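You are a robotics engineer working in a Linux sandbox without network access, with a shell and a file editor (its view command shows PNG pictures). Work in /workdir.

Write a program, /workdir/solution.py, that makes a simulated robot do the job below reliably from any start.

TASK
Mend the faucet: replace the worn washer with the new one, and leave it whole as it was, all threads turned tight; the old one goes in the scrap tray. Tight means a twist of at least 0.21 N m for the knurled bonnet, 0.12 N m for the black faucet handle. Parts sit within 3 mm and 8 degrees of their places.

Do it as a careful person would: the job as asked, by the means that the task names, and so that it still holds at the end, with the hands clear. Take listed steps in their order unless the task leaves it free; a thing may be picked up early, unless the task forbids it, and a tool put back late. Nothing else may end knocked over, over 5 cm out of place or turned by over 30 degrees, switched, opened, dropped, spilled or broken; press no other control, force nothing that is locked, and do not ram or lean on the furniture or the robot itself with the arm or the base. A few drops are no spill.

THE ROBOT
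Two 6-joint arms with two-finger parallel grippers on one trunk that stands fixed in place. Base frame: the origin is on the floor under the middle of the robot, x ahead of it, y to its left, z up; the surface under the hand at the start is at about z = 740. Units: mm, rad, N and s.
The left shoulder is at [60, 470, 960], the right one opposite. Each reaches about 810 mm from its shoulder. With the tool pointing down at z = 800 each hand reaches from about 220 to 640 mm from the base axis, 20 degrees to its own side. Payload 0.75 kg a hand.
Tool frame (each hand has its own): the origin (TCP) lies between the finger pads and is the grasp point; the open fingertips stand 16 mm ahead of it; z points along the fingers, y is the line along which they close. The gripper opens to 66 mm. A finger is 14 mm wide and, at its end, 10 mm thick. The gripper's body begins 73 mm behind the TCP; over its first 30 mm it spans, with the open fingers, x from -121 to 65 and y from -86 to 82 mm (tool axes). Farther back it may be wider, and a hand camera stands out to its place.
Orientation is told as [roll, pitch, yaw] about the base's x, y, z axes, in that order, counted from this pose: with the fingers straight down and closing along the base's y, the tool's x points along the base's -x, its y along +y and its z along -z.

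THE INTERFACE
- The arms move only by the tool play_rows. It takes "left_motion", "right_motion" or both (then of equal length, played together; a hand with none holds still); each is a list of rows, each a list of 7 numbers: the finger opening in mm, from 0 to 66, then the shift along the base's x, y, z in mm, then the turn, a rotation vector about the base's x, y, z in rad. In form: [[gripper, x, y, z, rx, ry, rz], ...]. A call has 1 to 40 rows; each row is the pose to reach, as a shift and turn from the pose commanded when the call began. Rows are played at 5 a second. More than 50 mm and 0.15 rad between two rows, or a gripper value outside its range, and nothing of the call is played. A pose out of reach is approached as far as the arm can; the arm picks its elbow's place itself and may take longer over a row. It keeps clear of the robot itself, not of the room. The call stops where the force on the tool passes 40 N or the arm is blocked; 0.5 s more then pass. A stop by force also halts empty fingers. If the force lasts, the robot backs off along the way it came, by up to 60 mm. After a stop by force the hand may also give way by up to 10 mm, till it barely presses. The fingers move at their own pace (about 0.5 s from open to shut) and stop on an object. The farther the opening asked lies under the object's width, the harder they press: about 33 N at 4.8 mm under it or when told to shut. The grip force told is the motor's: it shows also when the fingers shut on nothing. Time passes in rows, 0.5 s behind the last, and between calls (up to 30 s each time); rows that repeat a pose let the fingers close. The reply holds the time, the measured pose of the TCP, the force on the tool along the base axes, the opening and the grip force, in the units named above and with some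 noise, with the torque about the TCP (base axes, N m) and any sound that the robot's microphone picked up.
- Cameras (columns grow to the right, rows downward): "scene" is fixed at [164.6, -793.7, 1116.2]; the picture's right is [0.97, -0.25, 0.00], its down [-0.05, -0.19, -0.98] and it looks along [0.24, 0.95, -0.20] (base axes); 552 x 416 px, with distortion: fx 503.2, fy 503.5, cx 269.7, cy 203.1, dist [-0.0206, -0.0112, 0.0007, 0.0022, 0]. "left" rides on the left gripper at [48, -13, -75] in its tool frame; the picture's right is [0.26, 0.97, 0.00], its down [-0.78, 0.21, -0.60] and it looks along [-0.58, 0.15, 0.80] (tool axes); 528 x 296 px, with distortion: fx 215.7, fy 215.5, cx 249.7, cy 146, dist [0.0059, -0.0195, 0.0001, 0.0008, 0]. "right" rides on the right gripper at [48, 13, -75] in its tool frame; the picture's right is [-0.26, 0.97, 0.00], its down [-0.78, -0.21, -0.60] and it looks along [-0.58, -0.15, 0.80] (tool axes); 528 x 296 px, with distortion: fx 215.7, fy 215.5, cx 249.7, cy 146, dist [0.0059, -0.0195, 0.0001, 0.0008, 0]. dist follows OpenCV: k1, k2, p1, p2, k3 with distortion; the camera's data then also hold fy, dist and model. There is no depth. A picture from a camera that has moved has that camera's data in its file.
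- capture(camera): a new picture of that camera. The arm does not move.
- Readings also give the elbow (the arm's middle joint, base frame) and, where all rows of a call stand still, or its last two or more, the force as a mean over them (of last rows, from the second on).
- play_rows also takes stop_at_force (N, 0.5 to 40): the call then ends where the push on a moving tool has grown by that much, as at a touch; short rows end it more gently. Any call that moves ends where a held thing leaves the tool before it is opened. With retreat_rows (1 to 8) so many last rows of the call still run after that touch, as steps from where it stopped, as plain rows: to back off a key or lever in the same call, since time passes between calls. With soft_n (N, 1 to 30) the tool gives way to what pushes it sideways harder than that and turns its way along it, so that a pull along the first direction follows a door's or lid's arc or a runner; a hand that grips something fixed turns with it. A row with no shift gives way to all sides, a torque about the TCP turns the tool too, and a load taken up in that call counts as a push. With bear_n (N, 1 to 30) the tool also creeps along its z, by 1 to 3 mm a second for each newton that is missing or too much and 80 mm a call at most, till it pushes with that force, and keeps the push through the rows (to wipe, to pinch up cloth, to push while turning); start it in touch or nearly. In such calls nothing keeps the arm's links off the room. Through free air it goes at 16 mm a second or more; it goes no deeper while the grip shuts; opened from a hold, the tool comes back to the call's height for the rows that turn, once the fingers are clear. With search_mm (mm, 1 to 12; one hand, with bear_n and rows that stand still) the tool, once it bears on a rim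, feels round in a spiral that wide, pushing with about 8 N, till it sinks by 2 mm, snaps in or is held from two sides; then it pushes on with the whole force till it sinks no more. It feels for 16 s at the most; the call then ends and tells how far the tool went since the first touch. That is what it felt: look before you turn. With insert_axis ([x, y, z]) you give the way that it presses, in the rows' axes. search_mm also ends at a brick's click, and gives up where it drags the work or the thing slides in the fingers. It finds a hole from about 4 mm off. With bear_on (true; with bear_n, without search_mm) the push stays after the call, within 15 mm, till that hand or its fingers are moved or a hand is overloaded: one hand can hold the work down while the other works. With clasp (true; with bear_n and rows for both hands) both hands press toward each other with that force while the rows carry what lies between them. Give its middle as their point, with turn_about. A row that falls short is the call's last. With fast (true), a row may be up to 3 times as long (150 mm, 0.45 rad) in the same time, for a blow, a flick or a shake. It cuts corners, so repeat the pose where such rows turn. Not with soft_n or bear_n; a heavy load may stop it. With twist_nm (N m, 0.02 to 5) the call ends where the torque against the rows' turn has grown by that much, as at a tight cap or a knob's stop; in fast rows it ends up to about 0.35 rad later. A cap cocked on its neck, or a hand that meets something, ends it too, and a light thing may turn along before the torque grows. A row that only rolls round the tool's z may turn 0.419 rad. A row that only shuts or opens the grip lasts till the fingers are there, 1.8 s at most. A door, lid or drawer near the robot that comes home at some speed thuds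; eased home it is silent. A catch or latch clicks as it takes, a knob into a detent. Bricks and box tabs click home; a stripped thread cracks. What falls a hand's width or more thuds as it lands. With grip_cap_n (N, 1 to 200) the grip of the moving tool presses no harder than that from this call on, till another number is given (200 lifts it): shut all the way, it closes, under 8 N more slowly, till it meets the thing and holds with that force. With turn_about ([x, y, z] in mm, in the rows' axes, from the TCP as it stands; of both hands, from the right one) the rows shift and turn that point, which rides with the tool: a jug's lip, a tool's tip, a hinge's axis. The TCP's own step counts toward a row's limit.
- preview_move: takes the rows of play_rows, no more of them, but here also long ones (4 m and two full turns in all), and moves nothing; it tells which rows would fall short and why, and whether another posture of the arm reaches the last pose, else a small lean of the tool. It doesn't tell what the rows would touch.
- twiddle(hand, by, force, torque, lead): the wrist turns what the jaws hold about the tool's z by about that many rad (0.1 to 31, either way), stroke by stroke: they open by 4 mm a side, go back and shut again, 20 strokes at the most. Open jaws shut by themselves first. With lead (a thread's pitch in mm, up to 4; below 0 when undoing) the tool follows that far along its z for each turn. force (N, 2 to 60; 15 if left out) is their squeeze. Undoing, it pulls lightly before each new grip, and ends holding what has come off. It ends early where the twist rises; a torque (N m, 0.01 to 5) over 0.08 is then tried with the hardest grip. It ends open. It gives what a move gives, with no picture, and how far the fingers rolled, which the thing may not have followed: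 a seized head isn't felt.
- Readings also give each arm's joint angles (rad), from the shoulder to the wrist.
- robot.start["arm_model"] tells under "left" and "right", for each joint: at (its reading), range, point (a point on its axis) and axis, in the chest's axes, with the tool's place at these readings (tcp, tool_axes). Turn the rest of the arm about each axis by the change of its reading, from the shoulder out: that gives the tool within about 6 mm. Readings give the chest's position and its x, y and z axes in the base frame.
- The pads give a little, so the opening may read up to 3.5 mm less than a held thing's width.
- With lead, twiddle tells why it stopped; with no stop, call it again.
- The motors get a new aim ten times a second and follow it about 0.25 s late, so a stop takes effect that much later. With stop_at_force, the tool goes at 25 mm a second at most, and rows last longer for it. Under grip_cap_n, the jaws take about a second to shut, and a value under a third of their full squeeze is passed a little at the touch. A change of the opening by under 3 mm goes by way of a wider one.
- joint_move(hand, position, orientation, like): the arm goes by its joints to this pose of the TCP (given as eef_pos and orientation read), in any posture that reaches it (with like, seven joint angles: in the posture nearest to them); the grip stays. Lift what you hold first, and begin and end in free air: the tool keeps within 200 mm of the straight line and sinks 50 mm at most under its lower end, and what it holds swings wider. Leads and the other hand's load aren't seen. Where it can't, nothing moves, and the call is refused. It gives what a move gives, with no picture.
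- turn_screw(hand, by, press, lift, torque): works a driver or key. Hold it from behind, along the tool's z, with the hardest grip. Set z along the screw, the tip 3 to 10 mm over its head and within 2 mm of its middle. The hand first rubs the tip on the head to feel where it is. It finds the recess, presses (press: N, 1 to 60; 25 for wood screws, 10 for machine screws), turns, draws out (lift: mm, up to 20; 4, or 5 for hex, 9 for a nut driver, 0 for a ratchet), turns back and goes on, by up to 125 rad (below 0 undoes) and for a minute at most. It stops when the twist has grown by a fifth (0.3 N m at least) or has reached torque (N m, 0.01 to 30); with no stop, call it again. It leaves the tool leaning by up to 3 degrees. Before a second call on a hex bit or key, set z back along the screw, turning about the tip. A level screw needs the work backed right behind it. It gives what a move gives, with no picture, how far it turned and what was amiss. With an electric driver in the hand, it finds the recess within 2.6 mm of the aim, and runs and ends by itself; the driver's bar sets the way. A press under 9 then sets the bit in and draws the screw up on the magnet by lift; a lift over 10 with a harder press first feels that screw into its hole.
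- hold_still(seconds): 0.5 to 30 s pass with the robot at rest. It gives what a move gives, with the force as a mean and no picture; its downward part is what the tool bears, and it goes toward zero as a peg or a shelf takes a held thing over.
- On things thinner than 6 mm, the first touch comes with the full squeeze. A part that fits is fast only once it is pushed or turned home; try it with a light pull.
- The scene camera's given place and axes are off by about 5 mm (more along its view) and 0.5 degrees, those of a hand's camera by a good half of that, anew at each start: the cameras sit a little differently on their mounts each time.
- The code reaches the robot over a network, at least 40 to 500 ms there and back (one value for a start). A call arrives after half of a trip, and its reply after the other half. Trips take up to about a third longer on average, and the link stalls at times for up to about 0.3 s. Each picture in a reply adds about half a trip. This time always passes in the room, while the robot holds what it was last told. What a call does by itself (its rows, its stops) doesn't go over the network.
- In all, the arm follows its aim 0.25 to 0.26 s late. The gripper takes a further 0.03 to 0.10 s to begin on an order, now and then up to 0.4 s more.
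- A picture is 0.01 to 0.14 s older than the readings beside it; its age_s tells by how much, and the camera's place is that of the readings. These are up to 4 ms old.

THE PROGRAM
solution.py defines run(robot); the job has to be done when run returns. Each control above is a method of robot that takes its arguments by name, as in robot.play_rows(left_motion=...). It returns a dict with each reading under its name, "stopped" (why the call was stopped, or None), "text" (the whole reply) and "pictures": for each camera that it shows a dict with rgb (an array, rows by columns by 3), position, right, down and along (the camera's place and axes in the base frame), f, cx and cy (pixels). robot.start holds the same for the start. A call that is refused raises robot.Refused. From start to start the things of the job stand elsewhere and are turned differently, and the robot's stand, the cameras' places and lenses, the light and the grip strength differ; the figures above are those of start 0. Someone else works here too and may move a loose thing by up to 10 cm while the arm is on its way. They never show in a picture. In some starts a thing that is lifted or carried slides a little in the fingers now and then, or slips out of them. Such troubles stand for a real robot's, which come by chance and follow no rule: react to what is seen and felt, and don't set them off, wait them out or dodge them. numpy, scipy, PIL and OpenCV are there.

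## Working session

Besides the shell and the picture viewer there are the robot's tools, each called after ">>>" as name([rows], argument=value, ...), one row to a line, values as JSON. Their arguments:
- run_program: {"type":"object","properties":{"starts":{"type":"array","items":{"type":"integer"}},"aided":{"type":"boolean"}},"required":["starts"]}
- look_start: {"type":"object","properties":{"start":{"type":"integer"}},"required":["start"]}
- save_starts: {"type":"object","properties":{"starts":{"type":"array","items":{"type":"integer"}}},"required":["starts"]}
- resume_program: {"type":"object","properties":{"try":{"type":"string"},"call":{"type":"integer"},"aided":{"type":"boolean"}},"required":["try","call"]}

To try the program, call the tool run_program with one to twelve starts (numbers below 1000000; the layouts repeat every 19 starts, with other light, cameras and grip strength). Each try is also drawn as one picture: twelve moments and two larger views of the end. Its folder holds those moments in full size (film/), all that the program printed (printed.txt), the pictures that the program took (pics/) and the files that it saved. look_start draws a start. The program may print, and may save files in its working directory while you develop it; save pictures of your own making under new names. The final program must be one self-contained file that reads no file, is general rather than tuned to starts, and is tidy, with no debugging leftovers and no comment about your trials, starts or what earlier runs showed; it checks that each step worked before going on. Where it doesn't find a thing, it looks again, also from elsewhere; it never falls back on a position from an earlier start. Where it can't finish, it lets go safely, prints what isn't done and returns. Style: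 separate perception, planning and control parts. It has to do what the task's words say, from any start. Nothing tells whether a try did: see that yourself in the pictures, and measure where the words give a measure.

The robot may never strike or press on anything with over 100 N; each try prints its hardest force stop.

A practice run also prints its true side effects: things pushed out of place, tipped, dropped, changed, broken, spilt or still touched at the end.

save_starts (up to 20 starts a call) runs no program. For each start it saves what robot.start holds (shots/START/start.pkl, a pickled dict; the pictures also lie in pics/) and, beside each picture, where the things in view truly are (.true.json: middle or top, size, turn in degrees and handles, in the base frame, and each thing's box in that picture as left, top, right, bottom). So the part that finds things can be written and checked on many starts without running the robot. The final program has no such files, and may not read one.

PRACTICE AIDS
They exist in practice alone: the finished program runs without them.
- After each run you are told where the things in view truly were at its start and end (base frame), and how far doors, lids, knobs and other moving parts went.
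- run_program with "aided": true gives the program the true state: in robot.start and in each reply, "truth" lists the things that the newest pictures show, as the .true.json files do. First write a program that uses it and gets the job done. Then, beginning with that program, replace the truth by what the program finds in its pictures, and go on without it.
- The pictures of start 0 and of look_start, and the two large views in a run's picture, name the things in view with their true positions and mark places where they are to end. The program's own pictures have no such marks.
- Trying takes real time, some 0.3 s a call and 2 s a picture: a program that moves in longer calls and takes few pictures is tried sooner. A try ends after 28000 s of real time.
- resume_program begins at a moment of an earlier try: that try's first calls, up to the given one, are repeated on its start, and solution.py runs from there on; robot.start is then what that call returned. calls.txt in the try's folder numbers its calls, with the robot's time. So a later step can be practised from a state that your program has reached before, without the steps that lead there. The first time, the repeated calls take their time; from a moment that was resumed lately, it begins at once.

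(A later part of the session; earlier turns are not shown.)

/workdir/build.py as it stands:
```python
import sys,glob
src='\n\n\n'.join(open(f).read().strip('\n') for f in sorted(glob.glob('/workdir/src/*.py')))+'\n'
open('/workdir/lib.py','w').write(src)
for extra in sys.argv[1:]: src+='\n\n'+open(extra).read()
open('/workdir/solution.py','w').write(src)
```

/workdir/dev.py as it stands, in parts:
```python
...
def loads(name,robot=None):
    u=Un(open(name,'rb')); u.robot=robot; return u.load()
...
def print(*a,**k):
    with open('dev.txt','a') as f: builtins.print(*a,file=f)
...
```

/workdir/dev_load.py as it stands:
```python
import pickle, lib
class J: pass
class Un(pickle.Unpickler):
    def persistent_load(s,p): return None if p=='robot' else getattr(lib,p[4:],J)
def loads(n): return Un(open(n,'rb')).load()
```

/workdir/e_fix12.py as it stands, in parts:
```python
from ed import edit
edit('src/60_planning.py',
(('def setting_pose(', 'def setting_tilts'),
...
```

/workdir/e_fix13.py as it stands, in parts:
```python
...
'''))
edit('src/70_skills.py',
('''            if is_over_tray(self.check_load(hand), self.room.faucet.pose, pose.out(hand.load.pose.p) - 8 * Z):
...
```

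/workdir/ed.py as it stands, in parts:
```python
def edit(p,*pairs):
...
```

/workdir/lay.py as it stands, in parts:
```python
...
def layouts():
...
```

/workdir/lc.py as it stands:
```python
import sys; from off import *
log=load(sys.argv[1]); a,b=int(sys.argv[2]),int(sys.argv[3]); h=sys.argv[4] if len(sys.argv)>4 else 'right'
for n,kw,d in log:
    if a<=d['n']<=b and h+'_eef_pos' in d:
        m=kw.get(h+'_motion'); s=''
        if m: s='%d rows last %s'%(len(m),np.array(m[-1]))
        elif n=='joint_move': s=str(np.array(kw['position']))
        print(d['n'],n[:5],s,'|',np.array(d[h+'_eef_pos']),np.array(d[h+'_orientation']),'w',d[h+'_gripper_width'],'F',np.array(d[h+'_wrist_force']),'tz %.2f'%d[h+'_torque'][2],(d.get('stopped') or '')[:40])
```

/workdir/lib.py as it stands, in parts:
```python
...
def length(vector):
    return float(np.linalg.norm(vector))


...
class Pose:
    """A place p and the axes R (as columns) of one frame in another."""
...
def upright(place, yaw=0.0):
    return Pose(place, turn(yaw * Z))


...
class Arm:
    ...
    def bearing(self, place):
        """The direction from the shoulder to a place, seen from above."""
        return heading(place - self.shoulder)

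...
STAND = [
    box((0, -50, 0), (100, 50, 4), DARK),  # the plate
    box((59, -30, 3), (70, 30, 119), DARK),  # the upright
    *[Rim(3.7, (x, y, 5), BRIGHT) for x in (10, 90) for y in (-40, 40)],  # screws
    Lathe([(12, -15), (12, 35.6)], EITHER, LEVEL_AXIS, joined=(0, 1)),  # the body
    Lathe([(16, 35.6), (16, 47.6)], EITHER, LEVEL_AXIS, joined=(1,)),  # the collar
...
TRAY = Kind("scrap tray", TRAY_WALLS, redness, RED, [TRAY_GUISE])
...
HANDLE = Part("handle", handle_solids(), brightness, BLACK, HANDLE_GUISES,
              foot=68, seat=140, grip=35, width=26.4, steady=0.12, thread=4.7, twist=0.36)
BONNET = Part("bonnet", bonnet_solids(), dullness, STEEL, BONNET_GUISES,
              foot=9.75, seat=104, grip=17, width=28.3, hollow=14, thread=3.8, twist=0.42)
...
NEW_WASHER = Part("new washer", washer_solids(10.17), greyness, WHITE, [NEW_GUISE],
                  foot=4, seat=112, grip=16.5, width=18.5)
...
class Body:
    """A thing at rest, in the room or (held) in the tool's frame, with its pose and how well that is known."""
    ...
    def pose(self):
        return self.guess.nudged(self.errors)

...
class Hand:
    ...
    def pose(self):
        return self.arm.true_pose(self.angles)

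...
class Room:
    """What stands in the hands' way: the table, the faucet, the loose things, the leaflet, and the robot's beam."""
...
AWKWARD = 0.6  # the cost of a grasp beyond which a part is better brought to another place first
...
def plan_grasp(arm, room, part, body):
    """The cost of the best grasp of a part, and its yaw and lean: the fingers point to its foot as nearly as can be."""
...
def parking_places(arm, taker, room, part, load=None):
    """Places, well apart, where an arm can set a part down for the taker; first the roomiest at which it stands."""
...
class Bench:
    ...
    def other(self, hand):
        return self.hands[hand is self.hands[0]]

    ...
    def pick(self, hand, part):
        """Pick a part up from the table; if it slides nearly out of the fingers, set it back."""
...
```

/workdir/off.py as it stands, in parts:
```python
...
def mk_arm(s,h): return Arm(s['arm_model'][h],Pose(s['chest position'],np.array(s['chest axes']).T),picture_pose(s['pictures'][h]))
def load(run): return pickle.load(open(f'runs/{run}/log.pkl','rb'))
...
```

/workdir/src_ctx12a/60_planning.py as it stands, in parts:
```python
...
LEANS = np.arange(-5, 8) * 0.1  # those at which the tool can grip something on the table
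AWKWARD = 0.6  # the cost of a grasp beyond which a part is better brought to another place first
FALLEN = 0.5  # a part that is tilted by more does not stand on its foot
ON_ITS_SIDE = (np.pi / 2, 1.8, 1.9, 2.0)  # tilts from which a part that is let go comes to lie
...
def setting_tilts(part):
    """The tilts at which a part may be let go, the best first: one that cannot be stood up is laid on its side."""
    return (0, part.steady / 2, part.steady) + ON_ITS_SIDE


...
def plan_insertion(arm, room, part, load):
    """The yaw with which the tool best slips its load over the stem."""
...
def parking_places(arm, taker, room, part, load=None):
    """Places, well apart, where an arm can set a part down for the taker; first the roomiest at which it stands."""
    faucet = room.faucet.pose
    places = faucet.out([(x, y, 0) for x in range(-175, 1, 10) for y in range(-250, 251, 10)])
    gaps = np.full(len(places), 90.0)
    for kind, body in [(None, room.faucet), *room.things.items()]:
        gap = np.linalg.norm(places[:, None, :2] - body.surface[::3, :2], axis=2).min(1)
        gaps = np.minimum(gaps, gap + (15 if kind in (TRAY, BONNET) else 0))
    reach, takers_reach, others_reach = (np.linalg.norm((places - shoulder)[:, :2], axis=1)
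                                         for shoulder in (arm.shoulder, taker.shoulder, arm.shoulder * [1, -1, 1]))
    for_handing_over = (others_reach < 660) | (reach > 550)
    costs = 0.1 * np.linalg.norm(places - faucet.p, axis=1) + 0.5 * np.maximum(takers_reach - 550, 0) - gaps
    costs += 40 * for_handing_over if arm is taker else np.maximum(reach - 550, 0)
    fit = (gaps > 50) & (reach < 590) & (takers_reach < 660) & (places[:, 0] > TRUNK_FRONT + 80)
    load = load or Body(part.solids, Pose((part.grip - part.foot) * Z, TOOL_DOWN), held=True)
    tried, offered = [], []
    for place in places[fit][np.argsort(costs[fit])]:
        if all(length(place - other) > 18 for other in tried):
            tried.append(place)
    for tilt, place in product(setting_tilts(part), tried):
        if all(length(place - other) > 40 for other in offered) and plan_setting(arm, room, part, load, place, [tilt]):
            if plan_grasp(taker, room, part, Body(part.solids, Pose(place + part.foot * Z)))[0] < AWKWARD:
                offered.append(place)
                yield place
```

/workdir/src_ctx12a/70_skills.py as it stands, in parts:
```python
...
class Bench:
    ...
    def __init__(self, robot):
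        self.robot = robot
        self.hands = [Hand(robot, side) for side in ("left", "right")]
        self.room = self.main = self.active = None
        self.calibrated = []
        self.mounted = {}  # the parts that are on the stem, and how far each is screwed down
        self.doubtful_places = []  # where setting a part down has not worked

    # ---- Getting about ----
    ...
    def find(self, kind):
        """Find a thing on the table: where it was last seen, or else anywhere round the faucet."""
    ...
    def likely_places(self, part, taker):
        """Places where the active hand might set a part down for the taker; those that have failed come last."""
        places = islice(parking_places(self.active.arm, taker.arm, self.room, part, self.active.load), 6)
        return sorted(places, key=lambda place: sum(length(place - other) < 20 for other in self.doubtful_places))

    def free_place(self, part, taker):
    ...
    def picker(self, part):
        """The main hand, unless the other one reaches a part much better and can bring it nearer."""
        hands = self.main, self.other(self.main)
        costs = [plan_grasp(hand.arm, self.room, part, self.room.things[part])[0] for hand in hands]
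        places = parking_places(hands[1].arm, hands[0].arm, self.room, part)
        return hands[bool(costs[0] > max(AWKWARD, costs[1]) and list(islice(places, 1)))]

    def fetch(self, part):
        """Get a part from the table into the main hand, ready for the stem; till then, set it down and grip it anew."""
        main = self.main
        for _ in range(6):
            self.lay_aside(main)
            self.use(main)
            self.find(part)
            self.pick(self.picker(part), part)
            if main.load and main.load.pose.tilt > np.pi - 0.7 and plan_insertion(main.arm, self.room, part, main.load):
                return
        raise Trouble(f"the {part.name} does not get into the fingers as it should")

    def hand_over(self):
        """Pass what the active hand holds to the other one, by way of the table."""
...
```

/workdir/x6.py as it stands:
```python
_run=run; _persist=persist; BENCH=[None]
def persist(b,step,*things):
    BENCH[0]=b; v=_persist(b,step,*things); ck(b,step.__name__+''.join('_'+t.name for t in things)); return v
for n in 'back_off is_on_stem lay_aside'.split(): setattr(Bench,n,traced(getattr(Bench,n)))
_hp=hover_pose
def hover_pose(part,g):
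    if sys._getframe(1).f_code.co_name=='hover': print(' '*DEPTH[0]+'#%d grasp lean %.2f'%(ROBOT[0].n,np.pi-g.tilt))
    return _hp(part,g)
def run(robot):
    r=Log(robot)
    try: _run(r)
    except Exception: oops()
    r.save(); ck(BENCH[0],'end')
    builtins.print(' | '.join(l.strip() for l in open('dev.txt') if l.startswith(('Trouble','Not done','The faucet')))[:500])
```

```bash
cd /workdir; grep -n "Trouble" runs/030_start180/dev.txt; awk '/slipped out/{f=NR} {a[NR]=$0} END{for(i=f-25;i<f+75;i++) print substr(a[i],1,200)}' runs/030_start180/dev.txt
```

```text
49:Trouble: the bonnet has slipped out of the fingers.
141:Trouble: the fingers have missed the bonnet.
 #58 roll 5.50 went 5.49 dz 1.4 twist -0.01 
 #60 comes_free() -> True at<[437.  -48.6 937.3] t[ 0.1 -0.2]> w26.4 f34 F[-2.2, -2.3, -1.0]
 #62 spot_held(handle <[  0.   0. -33.] t[0. 0.]>) -> held<[  1.   -0.1 -34.2] t[0.7 0.1]> sup 0.70
 #62 leave_stem()
#63 set_down(right [ 353.89 -139.88  741.84])
 #65 spot_held(handle <[  1.   -0.1 -34.2] t[0.7 0.1]>) -> held<[  1.2  -0.  -34.3] t[0.7 0.2]> sup 0.70
 #65 is_bare(<[437.4 -48.5 741.8] t[-0.  0.]> [ 353.89 -139.88  741.84] 30 0) -> True 
 #71 sink(right <[ 353.7 -139.1  765.5] t[-0.1 -0.7]>) -> 10.28 at<[ 355.1 -138.3  776.1] t[ 0.1 -0.4]> w26.2 f33 F[2.6, 2.9, -2.3]
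#73 lay_aside(right)
CK remove_handle 73
#73 free_place(bonnet right)
 #75 is_bare(<[437.4 -48.5 741.8] t[-0.  0.]> [ 385.72 -249.36  741.84] 35 0.70) -> True 
#75  free_place -> [ 385.72 -249.36  741.84] 
#75 take_off(bonnet)
 #84 grip_on_stem(bonnet 104.00 -2.75) -> True at<[437.7 -48.5 860.6] t[ 0.1 -0.1]> w28.2 f33 F[2.4, 2.5, 0.1]
 #85 roll 5.50 went 5.49 dz 0.8 twist 0.10 
 #88 grip_on_stem(bonnet 105.11 -2.75) -> True at<[437.8 -48.6 863. ] t[ 0.2 -0. ]> w28.2 f33 F[14.5, 15.7, 2.9]
 #89 roll 5.50 went 5.49 dz 1.0 twist 0.04 
 #93 grip_on_stem(bonnet 106.21 -2.75) -> True at<[437.6 -48.8 865.7] t[0.3 0. ]> w27.6 f33 F[5.6, 6.4, -0.6]
 #94 roll 5.50 went 5.49 dz 1.1 twist 0.03 
 #97 grip_on_stem(bonnet 107.32 -2.75) -> True at<[437.3 -48.8 867. ] t[0.2 0.2]> w28.4 f33 F[9.2, 10.3, 3.3]
 #98 roll 5.50 went 5.49 dz 0.9 twist 0.00 
 #100 comes_free() -> True at<[437.4 -48.8 880.9] t[0.2 0.2]> w28.4 f33 F[3.3, 4.5, -2.2]
-- 101 play_rows {} stopped= stopped in row 11 (right hand): the held thing left the tool; the commanded pose is now the measured one | stopped in row 11 (right hand): the held thing left the tool; th
 #102 !! take_off the bonnet has slipped out of the fingers
Trouble: the bonnet has slipped out of the fingers.
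#102 back_off()
 #103 leave_stem()
 #105 is_on_stem(bonnet)
  #110 grip_on_stem(bonnet 105 0) -> True at<[437.3 -49.  864.5] t[-0.2  0.1]> w27.9 f33 F[-4.4, -6.3, 0.5]
  #111 leave_stem()
 #114  is_on_stem -> True 
#114 free_place(bonnet right)
 #116 is_bare(<[437.4 -48.5 741.8] t[-0.  0.]> [ 385.72 -249.36  741.84] 35 0.70) -> True 
#116  free_place -> [ 385.72 -249.36  741.84] 
#116 take_off(bonnet)
 #124 grip_on_stem(bonnet 107.78 -2.75) -> True at<[437.5 -48.4 866.4] t[0.4 0.5]> w28.3 f33 F[-4.9, -6.8, 0.1]
 #125 roll 5.50 went 5.49 dz 0.0 twist 0.02 
 #127 comes_free() -> True at<[437.5 -49.  876.4] t[0.3 0.5]> w28.2 f33 F[13.5, 14.0, -0.2]
 #129 spot_held(bonnet <[-0.1  0.   7.2] t[0.5 0. ]>) -> held<[-0.4 -0.3  7.2] t[1.2 0.4]> sup 0.70
 #129 leave_stem()
#130 set_down(right [ 385.72 -249.36  741.84])
 #133 spot_held(bonnet <[-0.4 -0.3  7.2] t[1.2 0.4]>) -> held<[-0.3 -0.2  7.1] t[1.2 0.6]> sup 0.70
 #133 is_bare(<[437.4 -48.5 741.8] t[-0.  0.]> [ 385.72 -249.36  741.84] 30 0) -> True 
 #139 sink(right <[ 385.5 -249.4  748.7] t[-1.1 -0.6]>) -> 10.16 at<[ 386.6 -248.4  759.1] t[-0.8 -0.4]> w28.2 f33 F[1.8, 1.8, -2.2]
#141 lay_aside(right)
CK remove_bonnet 141
#141 find(scrap tray)
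 #143 spot(() scrap tray <[437.4 -48.5 741.8] t[-0.  0.]> [ 504.66 -224.85  741.04] 130 [0. 0. 1.]) -> body<[ 507.  -223.6  738.9] t[ 0. -0.]> score 0.92
#143 take_off(worn washer)
 #149 grip_on_stem(worn washer 112 0) -> True at<[436.9 -48.4 871.3] t[-0.1  0.4]> w18.8 f33 F[-2.5, -2.8, 0.0]
 #151 comes_free() -> True at<[437.  -48.6 881.2] t[-0.3  0.2]> w18.8 f34 F[10.3, 11.2, 1.2]
 #153 spot_held(worn washer <[-0.  0. 13.] t[0.1 0. ]>) -> held<[-0.2 -0.1 12.7] t[-0.5 -0. ]> sup 0.35
 #153 leave_stem()
#154 drop_in_tray()
 #154 plan_drop(held<[-0.2 -0.1 12.7] t[-0.5 -0. ]>) -> <[ 504.7 -223.2  767. ] t[11.1 -2.7]> 
 #154 plan_drop(held<[-0.2 -0.1 12.7] t[-0.5 -0. ]>) -> <[ 504.7 -223.2  767. ] t[11.1 -2.7]> 
 #156 spot_held(worn washer <[-0.2 -0.1 12.7] t[-0.5 -0. ]>) -> held<[-0.4 -0.3 13.5] t[-0.7 -0.1]> sup 0.35
 #156 is_over_tray(<[437.4 -48.5 741.8] t[-0.  0.]> <[ 507.  -223.6  738.9] t[ 0. -0.]> [ 507.02 -223.44  753.77]) -> True 
 #161 sink(right <[ 504.7 -223.2  767. ] t[11.1 -2.7]>) -> -1.92 at<[ 504.6 -222.6  765.1] t[11.1 -2.7]> w18.8 f33 F[0.6, 0.5, -1.0]
#163 is_scrapped()
 #165 spot(() scrap tray <[437.4 -48.5 741.8] t[-0.  0.]> [ 507.02 -223.57  738.91] 130 [0. 0. 1.]) -> body<[ 501.2 -225.9  743.7] t[-0.  0.]> score 0.96
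#165  is_scrapped -> True 
CK scrap_worn washer 165
#165 fetch(new washer)
 #165 lay_aside(right)
 #165 find(new washer)
  #167 spot(() new washer <[437.4 -48.5 741.8] t[-0.  0.]> [503.17  83.42 745.95] 130 [-0. -0.  1.]) -> body<[487.   80.7 757.6] t[ 0. -0.]> score 0.55
  #167 spot(() washer block <[437.4 -48.5 741.8] t[-0.  0.]> [486.98  80.68 757.55] 50) -> body<[488.   80.7 740.6] t[ 0. -0.]> score 0.43
 #167 pick(left new washer)
  #169 calibrate(left)
   #185 reconcile([443.36 -60.2  741.39]) -> None [447.19 -57.47 741.84]
  #185  calibrate -> None [447.19 -57.47 741.84] [-1.01 -0.22  0.09  1.96  1.54  1.63] [ 1.78  0.82 -0.22] sup 0.78
  #186 grasp lean 0.20
  #188 spot(() new washer <[447.2 -57.5 741.8] t[-0.  0.]> [499.82  70.48 757.55] 45 [0. 0. 1.]) -> body<[499.8  71.5 757.5] t[-0.  0.]> score 0.96
  #188 spot(() washer block <[447.2 -57.5 741.8] t[-0.  0.]> [499.78  71.54 757.51] 50) -> body<[499.   71.7 741.8] t[0. 0.]> score 0.55
  #196 sink(left <[497.8  73.2 758.7] t[ 8.6 -7.5]>) -> 10.83 at<[499.3  70.5 769.7] t[ 9.2 -8. ]> w42.9 f0 F[1.7, -2.2, 2.9]
  #200 spot_held(new washer <[ 4.   0.  11.8] t[-12.4   0. ]>) -> held<[ 0.5  0.4 12.6] t[-14.2   0. ]> sup 0.14
 #200 lay_aside(right)
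  #200 free_place(new washer right)
   #202 is_bare(<[447.2 -57.5 741.8] t[-0.  0.]> [332.6    3.32 741.84] 35 0.30) -> True 
  #202  free_place -> [332.6    3.32 741.84] 
  #202 set_down(left [332.6    3.32 741.84])
   #204 spot_held(new washer <[ 0.5  0.4 12.6] t[-14.2   0. ]>) -> held<[ 0.5  0.4 12.7] t[-14.4   0. ]> sup 0.14
   #204 is_bare(<[447.2 -57.5 741.8] t[-0.  0.]> [332.6    3.32 741.84] 30 0) -> True 
   #211 sink(left <[330.9   5.5 749.3] t[  7.3 -12.4]>) -> 8.13 at<[333.    2.9 757.6] t[  7.5 -13.2]> w18.5 f33 F[-0.7, 0.8, -0.5]
 #214 find(new washer)
  #216 spot(() new washer <[447.2 -57.5 741.8] t[-0.  0.]> [334.73   0.6  745.25] 130 [-0.    0.01  1.  ]) -> body<[334.4   1.3 745.3] t[-0.  0.]> score 0.67
  #216 spot(() washer block <[447.2 -57.5 741.8] t[-0.  0.]> [334.43   1.33 745.27] 50) -> None score 0.08
 #216 pick(right new washer)
  #217 grasp lean 0.00
  #219 spot(() new washer <[447.2 -57.5 741.8] t[-0.  0.]> [334.43   1.33 745.27] 45 [0. 0. 1.]) -> body<[334.7   0.9 745.3] t[-0.  0.]> score 0.79
  #219 spot(() washer block <[447.2 -57.5 741.8] t[-0.  0.]> [334.72   0.94 745.27] 50) -> None score 0.10
  #223 sink(right <[334.7   0.9 758.3] t[0. 0.]>) -> -1.96 at<[335.6   1.2 756.4] t[0.1 0.1]> w42.7 f0 F[2.4, 5.4, 2.6]
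  #227 spot_held(new washer <[ 0.2  0.  12.6] t[-0.1  0. ]>) -> held<[-0.7 -0.3 12.2] t[-0.9 -0.1]> sup 0.43
 #227 plan_insertion(new washer held<[-0.7 -0.3 12.2] t[-0.9 -0.1]>) -> 0.82 
#227 put_on()
 #227 plan_insertion(new washer held<[-0.7 -0.3 12.2] t[-0.9 -0.1]>) -> 0.82 
 #229 spot_held(new washer <[-0.7 -0.3 12.2] t[-0.9 -0.1]>) -> held<[-0.4 -0.3 11.9] t[-1.7  0.1]> sup 0.43
 #230 slip_over(0.82)
```

```bash
cd /workdir && sed -n 125,175p runs/030_start180/dev.txt | cut -c1-220; python lc.py 030_start180 98 103 2>&1 | cut -c1-260
```

```text
  #249 sink(right <[446.6 -57.8 866.3] t[1.1 1.6]> 5) -> 3.64 at<[447.5 -57.7 871.4] t[1.3 1.9]> w19.1 f34 F[-1.9, -2.0, -0.5]
#250 leave_stem()
#253 is_seated(new washer)
 #255 height_over_seat(new washer <[447.2 -57.5 741.8] t[-0.  0.]>) -> 0.22 sup 0.79
#255  is_seated -> True 
CK install_new washer 255
#255 fetch(bonnet)
 #255 lay_aside(right)
 #255 find(bonnet)
  #257 spot(() bonnet <[447.2 -57.5 741.8] t[-0.  0.]> [ 391.94 -256.14  751.95] 130 [-0.01 -0.    1.  ]) -> body<[ 391.6 -255.7  750.7] t[-0. -0.]> score 0.44
 #257 pick(right bonnet)
  #258 grasp lean 0.00
  #260 spot(() bonnet <[447.2 -57.5 741.8] t[-0.  0.]> [ 391.61 -255.69  750.7 ] 45 [0. 0. 1.]) -> body<[ 391.8 -255.7  750.9] t[-0.  0.]> score 0.49
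  #264 sink(right <[ 391.8 -255.7  758.8] t[0. 0.]>) -> -1.04 at<[ 391.5 -255.6  757.8] t[-0.  0.]> w52.2 f0 F[1.4, 0.8, -2.5]
  #266 !! pick the fingers have missed the bonnet
 #266 !! fetch the fingers have missed the bonnet
Trouble: the fingers have missed the bonnet.
#266 back_off()
#268 fetch(bonnet)
 #268 lay_aside(right)
 #268 find(bonnet)
  #270 spot(() bonnet <[447.2 -57.5 741.8] t[-0.  0.]> [ 391.79 -255.7   750.88] 130 [-0.  0.  1.]) -> body<[ 352.9 -294.5  752.1] t[-0.  0.]> score 0.53
 #270 pick(right bonnet)
  #271 grasp lean 0.00
  #273 spot(() bonnet <[447.2 -57.5 741.8] t[-0.  0.]> [ 352.89 -294.52  752.05] 45 [0. 0. 1.]) -> body<[ 354.3 -294.6  750.2] t[-0.  0.]> score 0.57
  #276 sink(right <[ 354.3 -294.6  758.8] t[0. 0.]>) -> -0.25 at<[ 356.5 -294.2  758.6] t[ 0.3 -0.1]> w51.9 f0 F[4.4, 0.8, -3.8]
  #280 spot_held(bonnet <[1.3 0.  8.3] t[-0.  0.]>) -> held<[ 1.8 -0.2  6.8] t[0.3 0.2]> sup 0.27
 #280 plan_insertion(bonnet held<[ 1.8 -0.2  6.8] t[0.3 0.2]>) -> 0.82 
#280 put_on()
 #280 plan_insertion(bonnet held<[ 1.8 -0.2  6.8] t[0.3 0.2]>) -> 0.82 
 #282 spot_held(bonnet <[ 1.8 -0.2  6.8] t[0.3 0.2]>) -> held<[ 1.9 -0.3  6.5] t[0.3 0.7]> sup 0.27
 #285 slip_over(0.82)
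  #287 spot_held(bonnet <[ 1.9 -0.3  6.5] t[0.3 0.7]>) -> held<[ 1.9 -0.2  6.3] t[0.4 0.7]> sup 0.27
  #302 sink(right <[448.4 -56.  862.7] t[-0.8  0.2]> 5) -> 3.01 at<[448.7 -56.4 865.7] t[-0.5  0.3]> w28.0 f31 F[-2.0, -2.4, -1.7]
#303 tighten(bonnet)
 #309 grip_on_stem(bonnet 105.90 2.75) -> True at<[447.3 -57.7 865.8] t[-0.6  0.7]> w27.8 f33 F[4.4, 7.0, 0.8]
 #311 roll -5.50 went -5.49 dz -1.8 twist -0.06 
 #316 grip_on_stem(bonnet 105.90 2.75) -> True at<[446.9 -57.6 865. ] t[-0.7  0.2]> w28.5 f33 F[1.8, 4.5, 0.0]
 #318 roll -5.50 went -5.49 dz -1.7 twist -0.05 
 #323 grip_on_stem(bonnet 105.90 2.75) -> True at<[447.5 -57.6 865. ] t[-0.9  0.1]> w27.9 f33 F[5.4, 5.8, -0.6]
 #325 roll -5.50 went -5.49 dz -1.9 twist -0.05 
  #336 settle [1.2 1.  1.2 1.3 2.5 2.3 1.8 1.8 0.4] stretch -31
 #337 grip_on_stem(bonnet 105.90 2.75) -> True at<[447.3 -57.7 865. ] t[-0.2  0.1]> w28.4 f33 F[5.2, 6.7, -0.3]
-- 339 play_rows {'twist_nm': 0.08} stopped= stopped in row 19 (right hand): the torque grew by the amount asked; the commanded pose is now the measured one | stopped in row 19 (right hand): the torque grew by the amount
 #340 roll -5.50 went -2.41 dz -0.6 twist -0.01 stopped in row 19 (right hand): the torque grew by
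 #343 grip_on_stem(bonnet 105.90 2.75) -> True at<[448.2 -57.3 866.2] t[0.3 0.3]> w27.8 f33 F[-1.1, -1.6, 0.4]
-- 345 play_rows {'twist_nm': 0.42} stopped= stopped in row 15 (right hand): the torque grew by the amount asked; the commanded pose is now the measured one | stopped in row 15 (right hand): the torque grew by the amount
 #346 roll -1.15 went -0.35 dz -0.2 twist -0.01 stopped in row 15 (right hand): the torque grew by
#347  tighten -> True 
#347 leave_stem()
#350 is_seated(bonnet)
98 play_ 19 rows last [ 0.    0.    0.    0.   -0.54  0.07  5.47] | [450.9 -54.  865. ] [ 0.07  0.06 -2.68] w 28.4 F [-0.7 -1.6  0. ] tz 0.00 
99 play_ 6 rows last [ 0.    0.05 -0.3  10.62  0.   -0.   -0.01] | [450.9 -54.  872.7] [ 0.07  0.06 -2.68] w 28.4 F [-4.4 -6.8 -3. ] tz 0.01 
100 play_ 5 rows last [ 0.   -0.07 -0.14  6.   -0.   -0.   -0.  ] | [450.7 -54.2 878. ] [ 0.07  0.06 -2.68] w 28.4 F [ 3.3  4.5 -2.2] tz -0.03 
101 play_ 12 rows last [ 0.   -1.12 -1.3  51.95  0.    0.   -0.01] | [451.2 -53.6 930.7] [ 0.07  0.06 -2.69] w 0.0 F [5.7 7.1 2.8] tz 0.00 stopped in row 11 (right hand): the held
102 joint [452.45 -52.38 946.93] | [451.  -53.6 928.5] [ 0.07  0.06 -2.69] w 0.0 F [13.6 16.9  1.9] tz -0.02 
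103 play_ 2 rows last [42.3  0.   0.   0.   0.   0.   0. ] | [451.3 -53.8 929.5] [ 0.07  0.06 -2.69] w 42.5 F [-5.6 -6.9 -5.5] tz 0.03 
```

```bash
cd /workdir && for s in 172 164; do awk '/not as it was seen/{if(!f)f=NR} {a[NR]=$0} END{for(i=f-12;i<f+10;i++) print substr(a[i],1,200)}' runs/030_start$s/dev.txt; echo; done
```

```text
   #156 set_down(left [259.04 -44.64 741.95])
    #158 spot_held(worn washer <[-0.1  0.3 11.4] t[-0.4 -0. ]>) -> held<[ 0.2  0.3 10.9] t[-0.3 -0.1]> sup 0.31
    #158 is_bare(<[385.8  32.6 741.9] t[0. 0.]> [259.04 -44.64 741.95] 30 0) -> True 
    #164 sink(left <[259.2 -44.9 748. ] t[ 0.3 -0.1]>) -> 11.08 at<[259.  -45.9 759.3] t[ 0.5 -0.4]> w18.6 f33 F[-1.8, 2.4, -1.3]
  #167 calibrate(right)
   #185 reconcile([405.44  37.11 739.87]) -> None [398.19  42.14 741.95]
  #185  calibrate -> None [398.19  42.14 741.95] [ 0.85  0.09  0.33 -1.21 -1.45  2.95] [ 2.94  1.55 -5.73] sup 0.75
  #185 find(worn washer)
   #187 spot(() worn washer <[398.2  42.1 741.9] t[0. 0.]> [273.64 -39.72 748.35] 130 [-0.  0.  1.]) -> body<[274.9 -36.6 745.7] t[ 0. -0.]> score 0.94
  #187 pick(right worn washer)
   #188 grasp lean 0.00
   #190 spot(() worn washer <[398.2  42.1 741.9] t[0. 0.]> [274.92 -36.58 745.66] 45 [0. 0. 1.]) -> None score 0.11
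   #190 !! pick the worn washer is not as it was seen
  #190 !! hand_over the worn washer is not as it was seen
 #190 !! drop_in_tray the worn washer is not as it was seen
Trouble: the worn washer is not as it was seen.
#190 back_off()
#192 is_scrapped()
 #194 spot(() scrap tray <[398.2  42.1 741.9] t[0. 0.]> [333.22  90.01 740.12] 130 [0. 0. 1.]) -> body<[330.6  90.6 742.1] t[ 0. -0.]> score 0.98
 #196 spot(() scrap tray <[398.2  42.1 741.9] t[0. 0.]> [333.22  90.01 740.12] 130 [0. 0. 1.]) -> body<[335.8  91.6 740.9] t[-0. -0.]> score 0.91
#196  is_scrapped -> False 
#196 fetch(worn washer)

   #280 is_bare(<[404.3  -3.6 743. ] t[-0.  0.]> [257.84 104.41 743.01] 35 0.30) -> True 
  #280  free_place -> [257.84 104.41 743.01] 
  #280 set_down(left [257.84 104.41 743.01])
   #282 spot_held(new washer <[-0.8  0.5 12.4] t[5.1 0. ]>) -> held<[-1.   0.3 12.4] t[ 4.6 -0.1]> sup 0.23
   #282 is_bare(<[404.3  -3.6 743. ] t[-0.  0.]> [257.84 104.41 743.01] 30 0) -> True 
   #288 sink(left <[257.9 104.1 749.5] t[-4.6 -0.7]>) -> 8.72 at<[259.9 102.  758.3] t[-4.3 -1.4]> w18.8 f33 F[0.3, 0.5, -1.4]
 #291 find(new washer)
  #293 spot(() new washer <[404.3  -3.6 743. ] t[-0.  0.]> [259.87 102.11 745.87] 130 [-0.    0.01  1.  ]) -> body<[262.2 101.2 746.6] t[0. 0.]> score 0.77
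  #293 spot(() washer block <[404.3  -3.6 743. ] t[-0.  0.]> [262.19 101.21 746.59] 50) -> None score 0.14
 #293 pick(left new washer)
  #295 grasp lean 0.10
  #297 spot(() new washer <[404.3  -3.6 743. ] t[-0.  0.]> [262.19 101.21 746.59] 45 [0. 0. 1.]) -> None score 0.06
  #297 !! pick the new washer is not as it was seen
 #297 !! fetch the new washer is not as it was seen
Trouble: the new washer is not as it was seen.
#297 back_off()
#299 fetch(new washer)
 #299 lay_aside(right)
 #300 find(new washer)
  #302 spot(() new washer <[404.3  -3.6 743. ] t[-0.  0.]> [262.19 101.21 746.59] 130 [0. 0. 1.]) -> None score 0.34
  #304 spot((,) new washer <[404.3  -3.6 743. ] t[-0.  0.]> [262.19 101.21 746.59] 130 [0. 0. 1.]) -> None score 0.15
  #306 spot((,,) new washer <[404.3  -3.6 743. ] t[-0.  0.]> [262.19 101.21 746.59] 130 [0. 0. 1.]) -> body<[259.7  16.8 746. ] t[-0.  0.]> score 0.91
```

```bash
cd /workdir && for s in 164 183; do grep -n "pick(\|set_down(\|grasp lean\|fetch(\|hand_over" runs/030_start$s/dev.txt | cut -c1-120; echo; done; grep -c "pick(" runs/02[78]*/dev.txt runs/030*/dev.txt | tr '\n' ' '
```

```text
35:#94 set_down(right [ 361.03 -134.23  743.01])
56:#139 set_down(right [ 261.44 -165.56  743.01])
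71: #165 hand_over()
76:   #167 set_down(right [259.71 -35.58 743.01])
82:  #181 pick(left worn washer)
83:   #182 grasp lean 0.00
95:#205 fetch(new washer)
100: #208 pick(left new washer)
101:  #210 grasp lean 0.50
110:  #225 set_down(left [257.84 104.41 743.01])
117: #239 pick(left new washer)
118:  #241 grasp lean 0.00
127:  #252 set_down(left [257.84 104.41 743.01])
134: #266 pick(left new washer)
135:  #268 grasp lean 0.10
144:  #280 set_down(left [257.84 104.41 743.01])
151: #293 pick(left new washer)
152:  #295 grasp lean 0.10
158:#299 fetch(new washer)
165: #306 pick(right new washer)
166:  #307 grasp lean 0.00
184:#349 fetch(bonnet)
188: #351 pick(right bonnet)
189:  #352 grasp lean 0.00
219:#428 fetch(handle)
223: #430 pick(right handle)
224:  #431 grasp lean 0.00

35:#92 set_down(right [ 361.57 -133.62  740.92])
56:#136 set_down(right [ 261.85 -164.51  740.92])
79:#171 fetch(new washer)
84: #173 pick(left new washer)
85:  #175 grasp lean 0.40
94:  #188 set_down(left [259.61  85.48 740.92])
101: #200 pick(right new washer)
102:  #201 grasp lean 0.00
121:#248 fetch(bonnet)
125: #250 pick(right bonnet)
126:  #251 grasp lean 0.00
162:#340 fetch(handle)
166: #342 pick(right handle)
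167:  #343 grasp lean 0.00

runs/027_start119/dev.txt:3 runs/027_start131/dev.txt:3 runs/027_start132/dev.txt:3 runs/027_start133/dev.txt:4 runs/027_start134/dev.txt:3 runs/027_start135/dev.txt:3 runs/027_start136/dev.txt:3 runs/027_start137/dev.txt:3 runs/027_start138/dev.txt:3 runs/027_start139/dev.txt:3 runs/027_start140/dev.txt:6 runs/027_start141/dev.txt:6 runs/028_start133/dev.txt:5 runs/028_start140/dev.txt:3 runs/028_start141/dev.txt:3 runs/028_start148/dev.txt:3 runs/028_start149/dev.txt:4 runs/028_start150/dev.txt:3 runs/028_start151/dev.txt:3 runs/028_start153/dev.txt:3 runs/028_start154/dev.txt:3 runs/028_start155/dev.txt:3 runs/028_start160/dev.txt:3 runs/028_start179/dev.txt:3 runs/030_start157/dev.txt:3 runs/030_start158/dev.txt:4 runs/030_start161/dev.txt:4 runs/030_start164/dev.txt:8 runs/030_start165/dev.txt:5 runs/030_start168/dev.txt:5 runs/030_start169/dev.txt:3 runs/030_start172/dev.txt:6 runs/030_start180/dev.txt:5 runs/030_start181/dev.txt:3 runs/030_start183/dev.txt:4 runs/030_start185/dev.txt:3 
```

```bash
cd /workdir && ls runs/030_start164/ | head -20; cat ev.py | head -30; cat t75.py
```

```text
calls.txt
ck_end.pkl
ck_find_faucet.pkl
ck_find_new_washer.pkl
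ck_find_scrap_tray.pkl
ck_finish.pkl
ck_install_bonnet.pkl
ck_install_handle.pkl
ck_install_new_washer.pkl
ck_remove_bonnet.pkl
ck_remove_handle.pkl
ck_scrap_worn_washer.pkl
dev.txt
film
film.png
log.pkl
pics
printed.txt
solution.py
from off import *
from dev_load import loads
NAMES={'handle':'black faucet handle','bonnet':'knurled bonnet','new washer':'new washer','worn washer':'worn washer','scrap tray':'scrap tray'}
def run_shots(run):
    """all hand shots of a run with calibrated arms, truth at the time"""
    log=load(run); b=loads(f'runs/{run}/ck_end.pkl'); out=[]; tr={}; last=None; first={}
    for n,kw,d in log:
        if 'left_eef_pos' in d: last=d
        now={t['name']:t for t in d.get('truth') or []}
        tr={**tr,**now}
        for k,t in now.items(): first.setdefault(k,t)
        for h in b.hands:
            if h.side in d['pictures'] and n=='capture' and h in b.calibrated:
                q=h.arm.solve(rd_pose(last,h.side),np.array(last[h.side+'_joint angles'])[Arm.JOINTS])
                if q is None: q=np.array(last[h.side+'_joint angles'])[Arm.JOINTS]
                s=Shot(d['pictures'][h.side],[],h.arm,q,last[h.side+'_gripper_width']); s.i=d['n']; s.truth=tr; s.now=now; s.squeeze=last[h.side+'_finger_force']; s.run=run; out.append(s)
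    F=b.room.faucet.pose; off=F.p-np.r_[first['knurled bonnet']['centre'][:2],740]
    return b,out,off
from lay import *
import sys
L=layouts(); rng=np.random.default_rng(int(sys.argv[1])); N=int(sys.argv[2])
I=lambda p:None if p is None else tuple(int(x) for x in p[:2])
rel=lambda k,n:np.r_[np.array(L[k][n]['centre'][:2])-L[k]['knurled bonnet']['centre'][:2],0]
STANDS=eval(sys.argv[3]) if len(sys.argv)>3 else [(400,-160),(400,-110),(400,-60),(400,-10),(400,40),(450,-160),(450,-110),(450,-60),(500,-160),(500,-110),(400,-10),(500,-110)]
s0=pickle.load(open(f'shots/0/start.pkl','rb')); arms={h:mk_arm(s0,h) for h in('left','right')}
for it in range(N):
    F=np.r_[STANDS[it%len(STANDS)],740.]; t0=time.time()
    main=min(arms,key=lambda h:length(arms[h].shoulder-F)); A=arms[main]; H=arms['left' if main=='right' else 'right']
    while True:
        disc=lambda r:turn(rng.uniform(0,7)*Z)@X*r*np.sqrt(rng.uniform()); T=F+(-15,-75,0)+disc(155); W=F+(-40,125,0)+disc(122)
        if (T-F)[0]>90 or (T-F)[0]<-130 or (W-F)[1]>205 or (T-F)[1]<-210: continue
        ty=rng.uniform(0,6.3); tray=Body(TRAY.solids,upright(T,ty))
        if length(T-W)>100 and length(W-F)>75 and not(-30<(W-F)[0]<130 and abs((W-F)[1])<80) and np.abs(tray.pose.into(F+(64,0,0)+np.outer([-1,0,1],(0,30,0)))[:,:2]).__sub__((55,43)).max(1).min()>0 and min(length((W-a.shoulder)[:2]) for a in(A,H))<655: break
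    room=Room(Body(STAND,upright(F))); room.things[TRAY]=tray; room.things[NEW_WASHER]=Body(NEW_WASHER.solids,upright(W+16*Z)); room.peg=W.copy()
    bad=[]; out=[]
    for part in (HANDLE,BONNET):
        ps=list(islice(parking_places(A,A,room,part),3))
        if not ps: bad.append('NOPARK '+part.name); continue
        room.things[part]=Body(part.solids,upright(ps[0]+part.foot*Z)); out.append('%s x%d'%(I(ps[0]),len(ps)))
    load=Body(WORN_WASHER.solids,Pose((0,0,13),TOOL_DOWN),held=True); D=plan_drop(A,room,load)
    if D is None:
        D2=plan_drop(H,room,load); ps=list(islice(parking_places(A,H,room,WORN_WASHER,load),3))
        bad.append('NODROP other=%s relay x%d'%(D2 is not None,len(ps)))
    else: out.append('drop%.1f'%(np.pi-D.tilt))
    g=[plan_grasp(a,room,NEW_WASHER,room.things[NEW_WASHER]) for a in (A,H)]
    out.append('g %.2f %.2f'%(g[0][0],g[1][0]))
    if g[0][0]>max(AWKWARD,g[1][0]):
        ps=list(islice(parking_places(H,A,room,NEW_WASHER),3)); out.append('relay x%d'%len(ps))
        if not ps: bad.append('NORELAY')
    elif g[0][1] is None: bad.append('NOGRASP')
    room.things.pop(NEW_WASHER)
    for p in (HANDLE,BONNET):
        if p in room.things and plan_grasp(A,room,p,room.things[p])[0]>AWKWARD: bad.append('AWK '+p.name)
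    print(I(F),main[0],'T',I(T-F),'%.1f'%ty,'W',I(W-F),*out,'%.0fs'%(time.time()-t0),'BAD' if bad else '',*bad,flush=True)
```

```bash
cd /workdir && cat > t86.py <<'EOF'
from ev import *
b=loads('runs/030_start164/ck_scrap_worn_washer.pkl'); room=b.room; A=b.main.arm; H=b.other(b.main).arm
print({k.name:v.pose.p.round() for k,v in room.things.items()})
for z in (0,-2):
  for y in (110,104,100,94,84):
    print(y,*['%.2f %s'%((lambda c:(c[0],None if c[1] is None else np.round([c[1][0]-A.bearing(np.array([x,y,0])),c[1][1]],1)))(plan_grasp(A,room,NEW_WASHER,Body(NEW_WASHER.solids,Pose((x,y,747+z)))))) for x in (254,258,262,266)])
room.things.pop(NEW_WASHER)
for p in islice(parking_places(H,A,room,NEW_WASHER),6): print(p.round(),plan_grasp(A,room,NEW_WASHER,Body(NEW_WASHER.solids,Pose(p+4*Z)))[0],plan_grasp(H,room,NEW_WASHER,Body(NEW_WASHER.solids,Pose(p+4*Z)))[0])
EOF
OMP_NUM_THREADS=1 timeout 500 python t86.py
```

```text
{'scrap tray': array([351.,   4., 746.]), 'new washer': array([477., 119., 758.]), 'handle': array([ 363., -131.,  812.]), 'bonnet': array([ 263., -164.,  753.])}
110 0.80 [1.2 0.5] 0.72 [1.2 0.5] 0.64 [1.2 0.5] 0.61 [0.8 0.3]
104 0.80 [1.2 0.5] 0.60 [-2.  -0.2] 0.66 [1.2 0.5] 0.62 [0.8 0.3]
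100 0.80 [1.2 0.5] 0.72 [1.2 0.5] 0.70 [1.2 0.5] 0.62 [0.8 0.3]
94 0.80 [1.2 0.5] 0.72 [1.2 0.5] 0.71 [0.8 0.4] 0.62 [0.8 0.3]
84 0.26 [-1.2  0. ] 0.18 [-1.2  0. ] 0.09 [-1.2  0. ] 0.10 [-1.2  0. ]
110 0.80 [1.2 0.5] 0.72 [1.2 0.5] 0.67 [1.2 0.5] 0.61 [0.8 0.3]
104 0.80 [1.2 0.5] 0.61 [-2.  -0.2] 0.69 [1.2 0.5] 0.62 [0.8 0.3]
100 0.80 [1.2 0.5] 0.72 [1.2 0.5] 0.71 [0.8 0.4] 0.62 [0.8 0.3]
94 0.80 [1.2 0.5] 0.72 [1.2 0.5] 0.71 [0.8 0.4] 0.62 [0.8 0.3]
84 0.26 [-1.2  0. ] 0.18 [-1.2  0. ] 0.09 [-1.2  0. ] 0.13 [-1.2  0. ]
[258. 104. 743.] 0.5948967666582139 0.17056259134040833
[259. -16. 743.] 0.29806335380976295 0.2544856282120327
[259.  44. 743.] 0.272379962624907 0.18646736849381457
[298. 115. 743.] 0.31084164429957073 0.020000000000000004
[260. -76. 743.] 0.17170539268342738 0.1270522471235279
[338.  95. 743.] 0.48158999665410673 0.04995273902833028
```

```bash
cd /workdir && cat > t87.py <<'EOF'
from lay import *
import sys
L=layouts()
I=lambda p:None if p is None else tuple(int(x) for x in p[:2])
s0=pickle.load(open(f'shots/0/start.pkl','rb')); arms={h:mk_arm(s0,h) for h in('left','right')}
for st in eval(sys.argv[1]):
    tr=L[st]; t0=time.time()
    F=np.r_[tr['knurled bonnet']['centre'][:2],740.]; T=np.r_[tr['scrap tray']['centre'][:2],740.]; W=np.array(tr['new washer']['centre'])
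    main=min(arms,key=lambda h:length(arms[h].shoulder-F)); A=arms[main]; H=arms['left' if main=='right' else 'right']
    room=Room(Body(STAND,upright(F))); room.things[TRAY]=Body(TRAY.solids,upright(T,np.radians(tr['scrap tray']['yaw']))); room.things[NEW_WASHER]=Body(NEW_WASHER.solids,upright(W)); room.peg=W.copy()
    out=[]
    G=lambda a,part,p:plan_grasp(a,room,part,Body(part.solids,upright(p+part.foot*Z)))[0]
    for part in (HANDLE,BONNET):
        ps=list(islice(parking_places(A,A,room,part),2))
        out.append('%s %.2f'%(I(ps[0]),G(A,part,ps[0]))); room.things[part]=Body(part.solids,upright(ps[0]+part.foot*Z))
    g=[plan_grasp(a,room,NEW_WASHER,room.things[NEW_WASHER])[0] for a in (A,H)]
    out.append('g %.2f %.2f'%tuple(g))
    if g[0]>max(AWKWARD,g[1]):
        room.things.pop(NEW_WASHER)
        out+=['%s %.2f'%(I(p),G(A,NEW_WASHER,p)) for p in islice(parking_places(H,A,room,NEW_WASHER),3)]
    print(st,*out,'%.0fs'%(time.time()-t0),flush=True)
EOF
(OMP_NUM_THREADS=1 timeout 500 python t87.py "range(10)" > v/a1.txt &  OMP_NUM_THREADS=1 timeout 500 python t87.py "range(10,19)" > v/a2.txt; wait); cat v/a1.txt v/a2.txt
```

```text
0 (265, -160) 0.10 (395, -260) 0.00 g 0.62 0.00 (265, -10) 0.24 (265, 50) 0.10 (305, 70) 0.16 2s
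1 (265, 220) 0.05 (395, 290) 0.02 g 0.02 inf 1s
2 (305, -150) 0.02 (305, -260) 0.00 g 0.50 0.00 1s
3 (395, -230) 0.04 (375, -110) 0.06 g 0.50 0.30 1s
4 (405, -240) 0.02 (295, -190) 0.00 g 0.30 0.00 1s
5 (315, -200) 0.04 (285, -300) 0.00 g 0.44 0.34 1s
6 (455, -240) 0.02 (345, -240) 0.00 g 0.40 0.00 1s
7 (315, -150) 0.04 (315, -260) 0.00 g 0.20 0.02 1s
8 (335, -130) 0.00 (495, -350) 0.02 g 0.04 0.22 1s
9 (365, -150) 0.04 (385, -260) 0.02 g inf 0.28 (335, 0) 0.04 (295, -20) 0.00 (275, 30) 0.04 2s
10 (365, -150) 0.04 (335, -250) 0.00 g 0.30 0.00 1s
11 (335, -170) 0.02 (305, -270) 0.00 g 0.00 0.00 1s
12 (335, -130) 0.02 (395, -220) 0.04 g inf 0.50 (285, 110) 0.22 (265, 60) 0.09 (345, 110) 0.43 2s
13 (365, -150) 0.04 (445, -220) 0.04 g 0.86 0.00 (275, 90) 0.30 (315, 100) 0.22 (355, 120) 0.42 3s
14 (315, -250) 0.04 (265, -160) 0.28 g 0.00 0.14 2s
15 (375, -160) 0.02 (365, -270) 0.00 g 0.08 0.22 1s
16 (395, -150) 0.02 (275, -160) 0.06 g 0.60 0.00 (265, 60) 0.06 (305, 70) 0.16 (285, 110) 0.22 3s
17 (275, -160) 0.04 (395, -260) 0.00 g 0.04 0.04 1s
18 (335, -130) 0.00 (345, -250) 0.00 g 0.20 0.00 1s
```

```bash
cd /workdir && cat > e_fix14.py <<'EOF'
from ed import edit
edit('src/70_skills.py',
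('''        self.doubtful_places = []  # where setting a part down has not worked
''','''        self.doubtful_places = []  # where setting a part down, or getting a good grip on it, has not worked
'''),
('''        return sorted(places, key=lambda place: sum(length(place - other) < 20 for other in self.doubtful_places))
''','''        return sorted(places, key=lambda place: sum(length((place - bad)[:2]) < 20 for bad in self.doubtful_places))
'''),
('''            self.find(part)
            self.pick(self.picker(part), part)
            if main.load and main.load.pose.tilt > np.pi - 0.7 and plan_insertion(main.arm, self.room, part, main.load):
                return
''','''            self.find(part)
            place = self.room.things[part].pose.p
            self.pick(self.picker(part), part)
            if main.load and main.load.pose.tilt > np.pi - 0.7 and plan_insertion(main.arm, self.room, part, main.load):
                return
            self.doubtful_places.append(place)
'''))
edit('src/60_planning.py',
('''AWKWARD = 0.6  # the cost of a grasp beyond which a part is better brought to another place first
''','''HANDY, AWKWARD = 0.35, 0.6  # costs of a grasp; beyond the second, a part is better brought to another place first
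'''),
('''    for tilt, place in product(setting_tilts(part), tried):''','''    for tilt, limit, place in product(setting_tilts(part), (HANDY, AWKWARD), tried):'''),
('''Pose(place + part.foot * Z)))[0] < AWKWARD:''','''Pose(place + part.foot * Z)))[0] < limit:'''))
EOF
python e_fix14.py && python build.py && python lint.py | tail -1; OMP_NUM_THREADS=1 timeout 500 python t86.py | tail -6; (OMP_NUM_THREADS=1 timeout 500 python t75.py 11 48 > v/a1.txt &  OMP_NUM_THREADS=1 timeout 500 python t75.py 12 48 > v/a2.txt; wait); cat v/a1.txt v/a2.txt | wc -l; grep -h BAD v/a1.txt v/a2.txt
```

```text
long lines 0 120 lines 2099
84 0.26 [-1.2  0. ] 0.18 [-1.2  0. ] 0.09 [-1.2  0. ] 0.13 [-1.2  0. ]
[259. -16. 743.] 0.29806335380976295 0.2544856282120327
[259.  44. 743.] 0.272379962624907 0.18646736849381457
[278. 115. 743.] 0.3435925410937682 0.04000000000000001
[260. -76. 743.] 0.17170539268342738 0.1270522471235279
[338. 115. 743.] 0.3868714445253559 0.04000000000000001
96
(400, 40) l T (71, -82) 0.3 W (-111, 67) (395, 180) x3 (295, 210) x3 g 0.02 0.40 4s BAD NODROP other=True relay x3
(400, -10) r T (-10, 8) 3.1 W (-9, 142) (335, -130) x3 (395, -220) x3 g 0.85 0.02 relay x3 13s BAD NODROP other=True relay x3
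```

```bash
cd /workdir && python build.py dev.py x6.py
```

```text
(no output)
```

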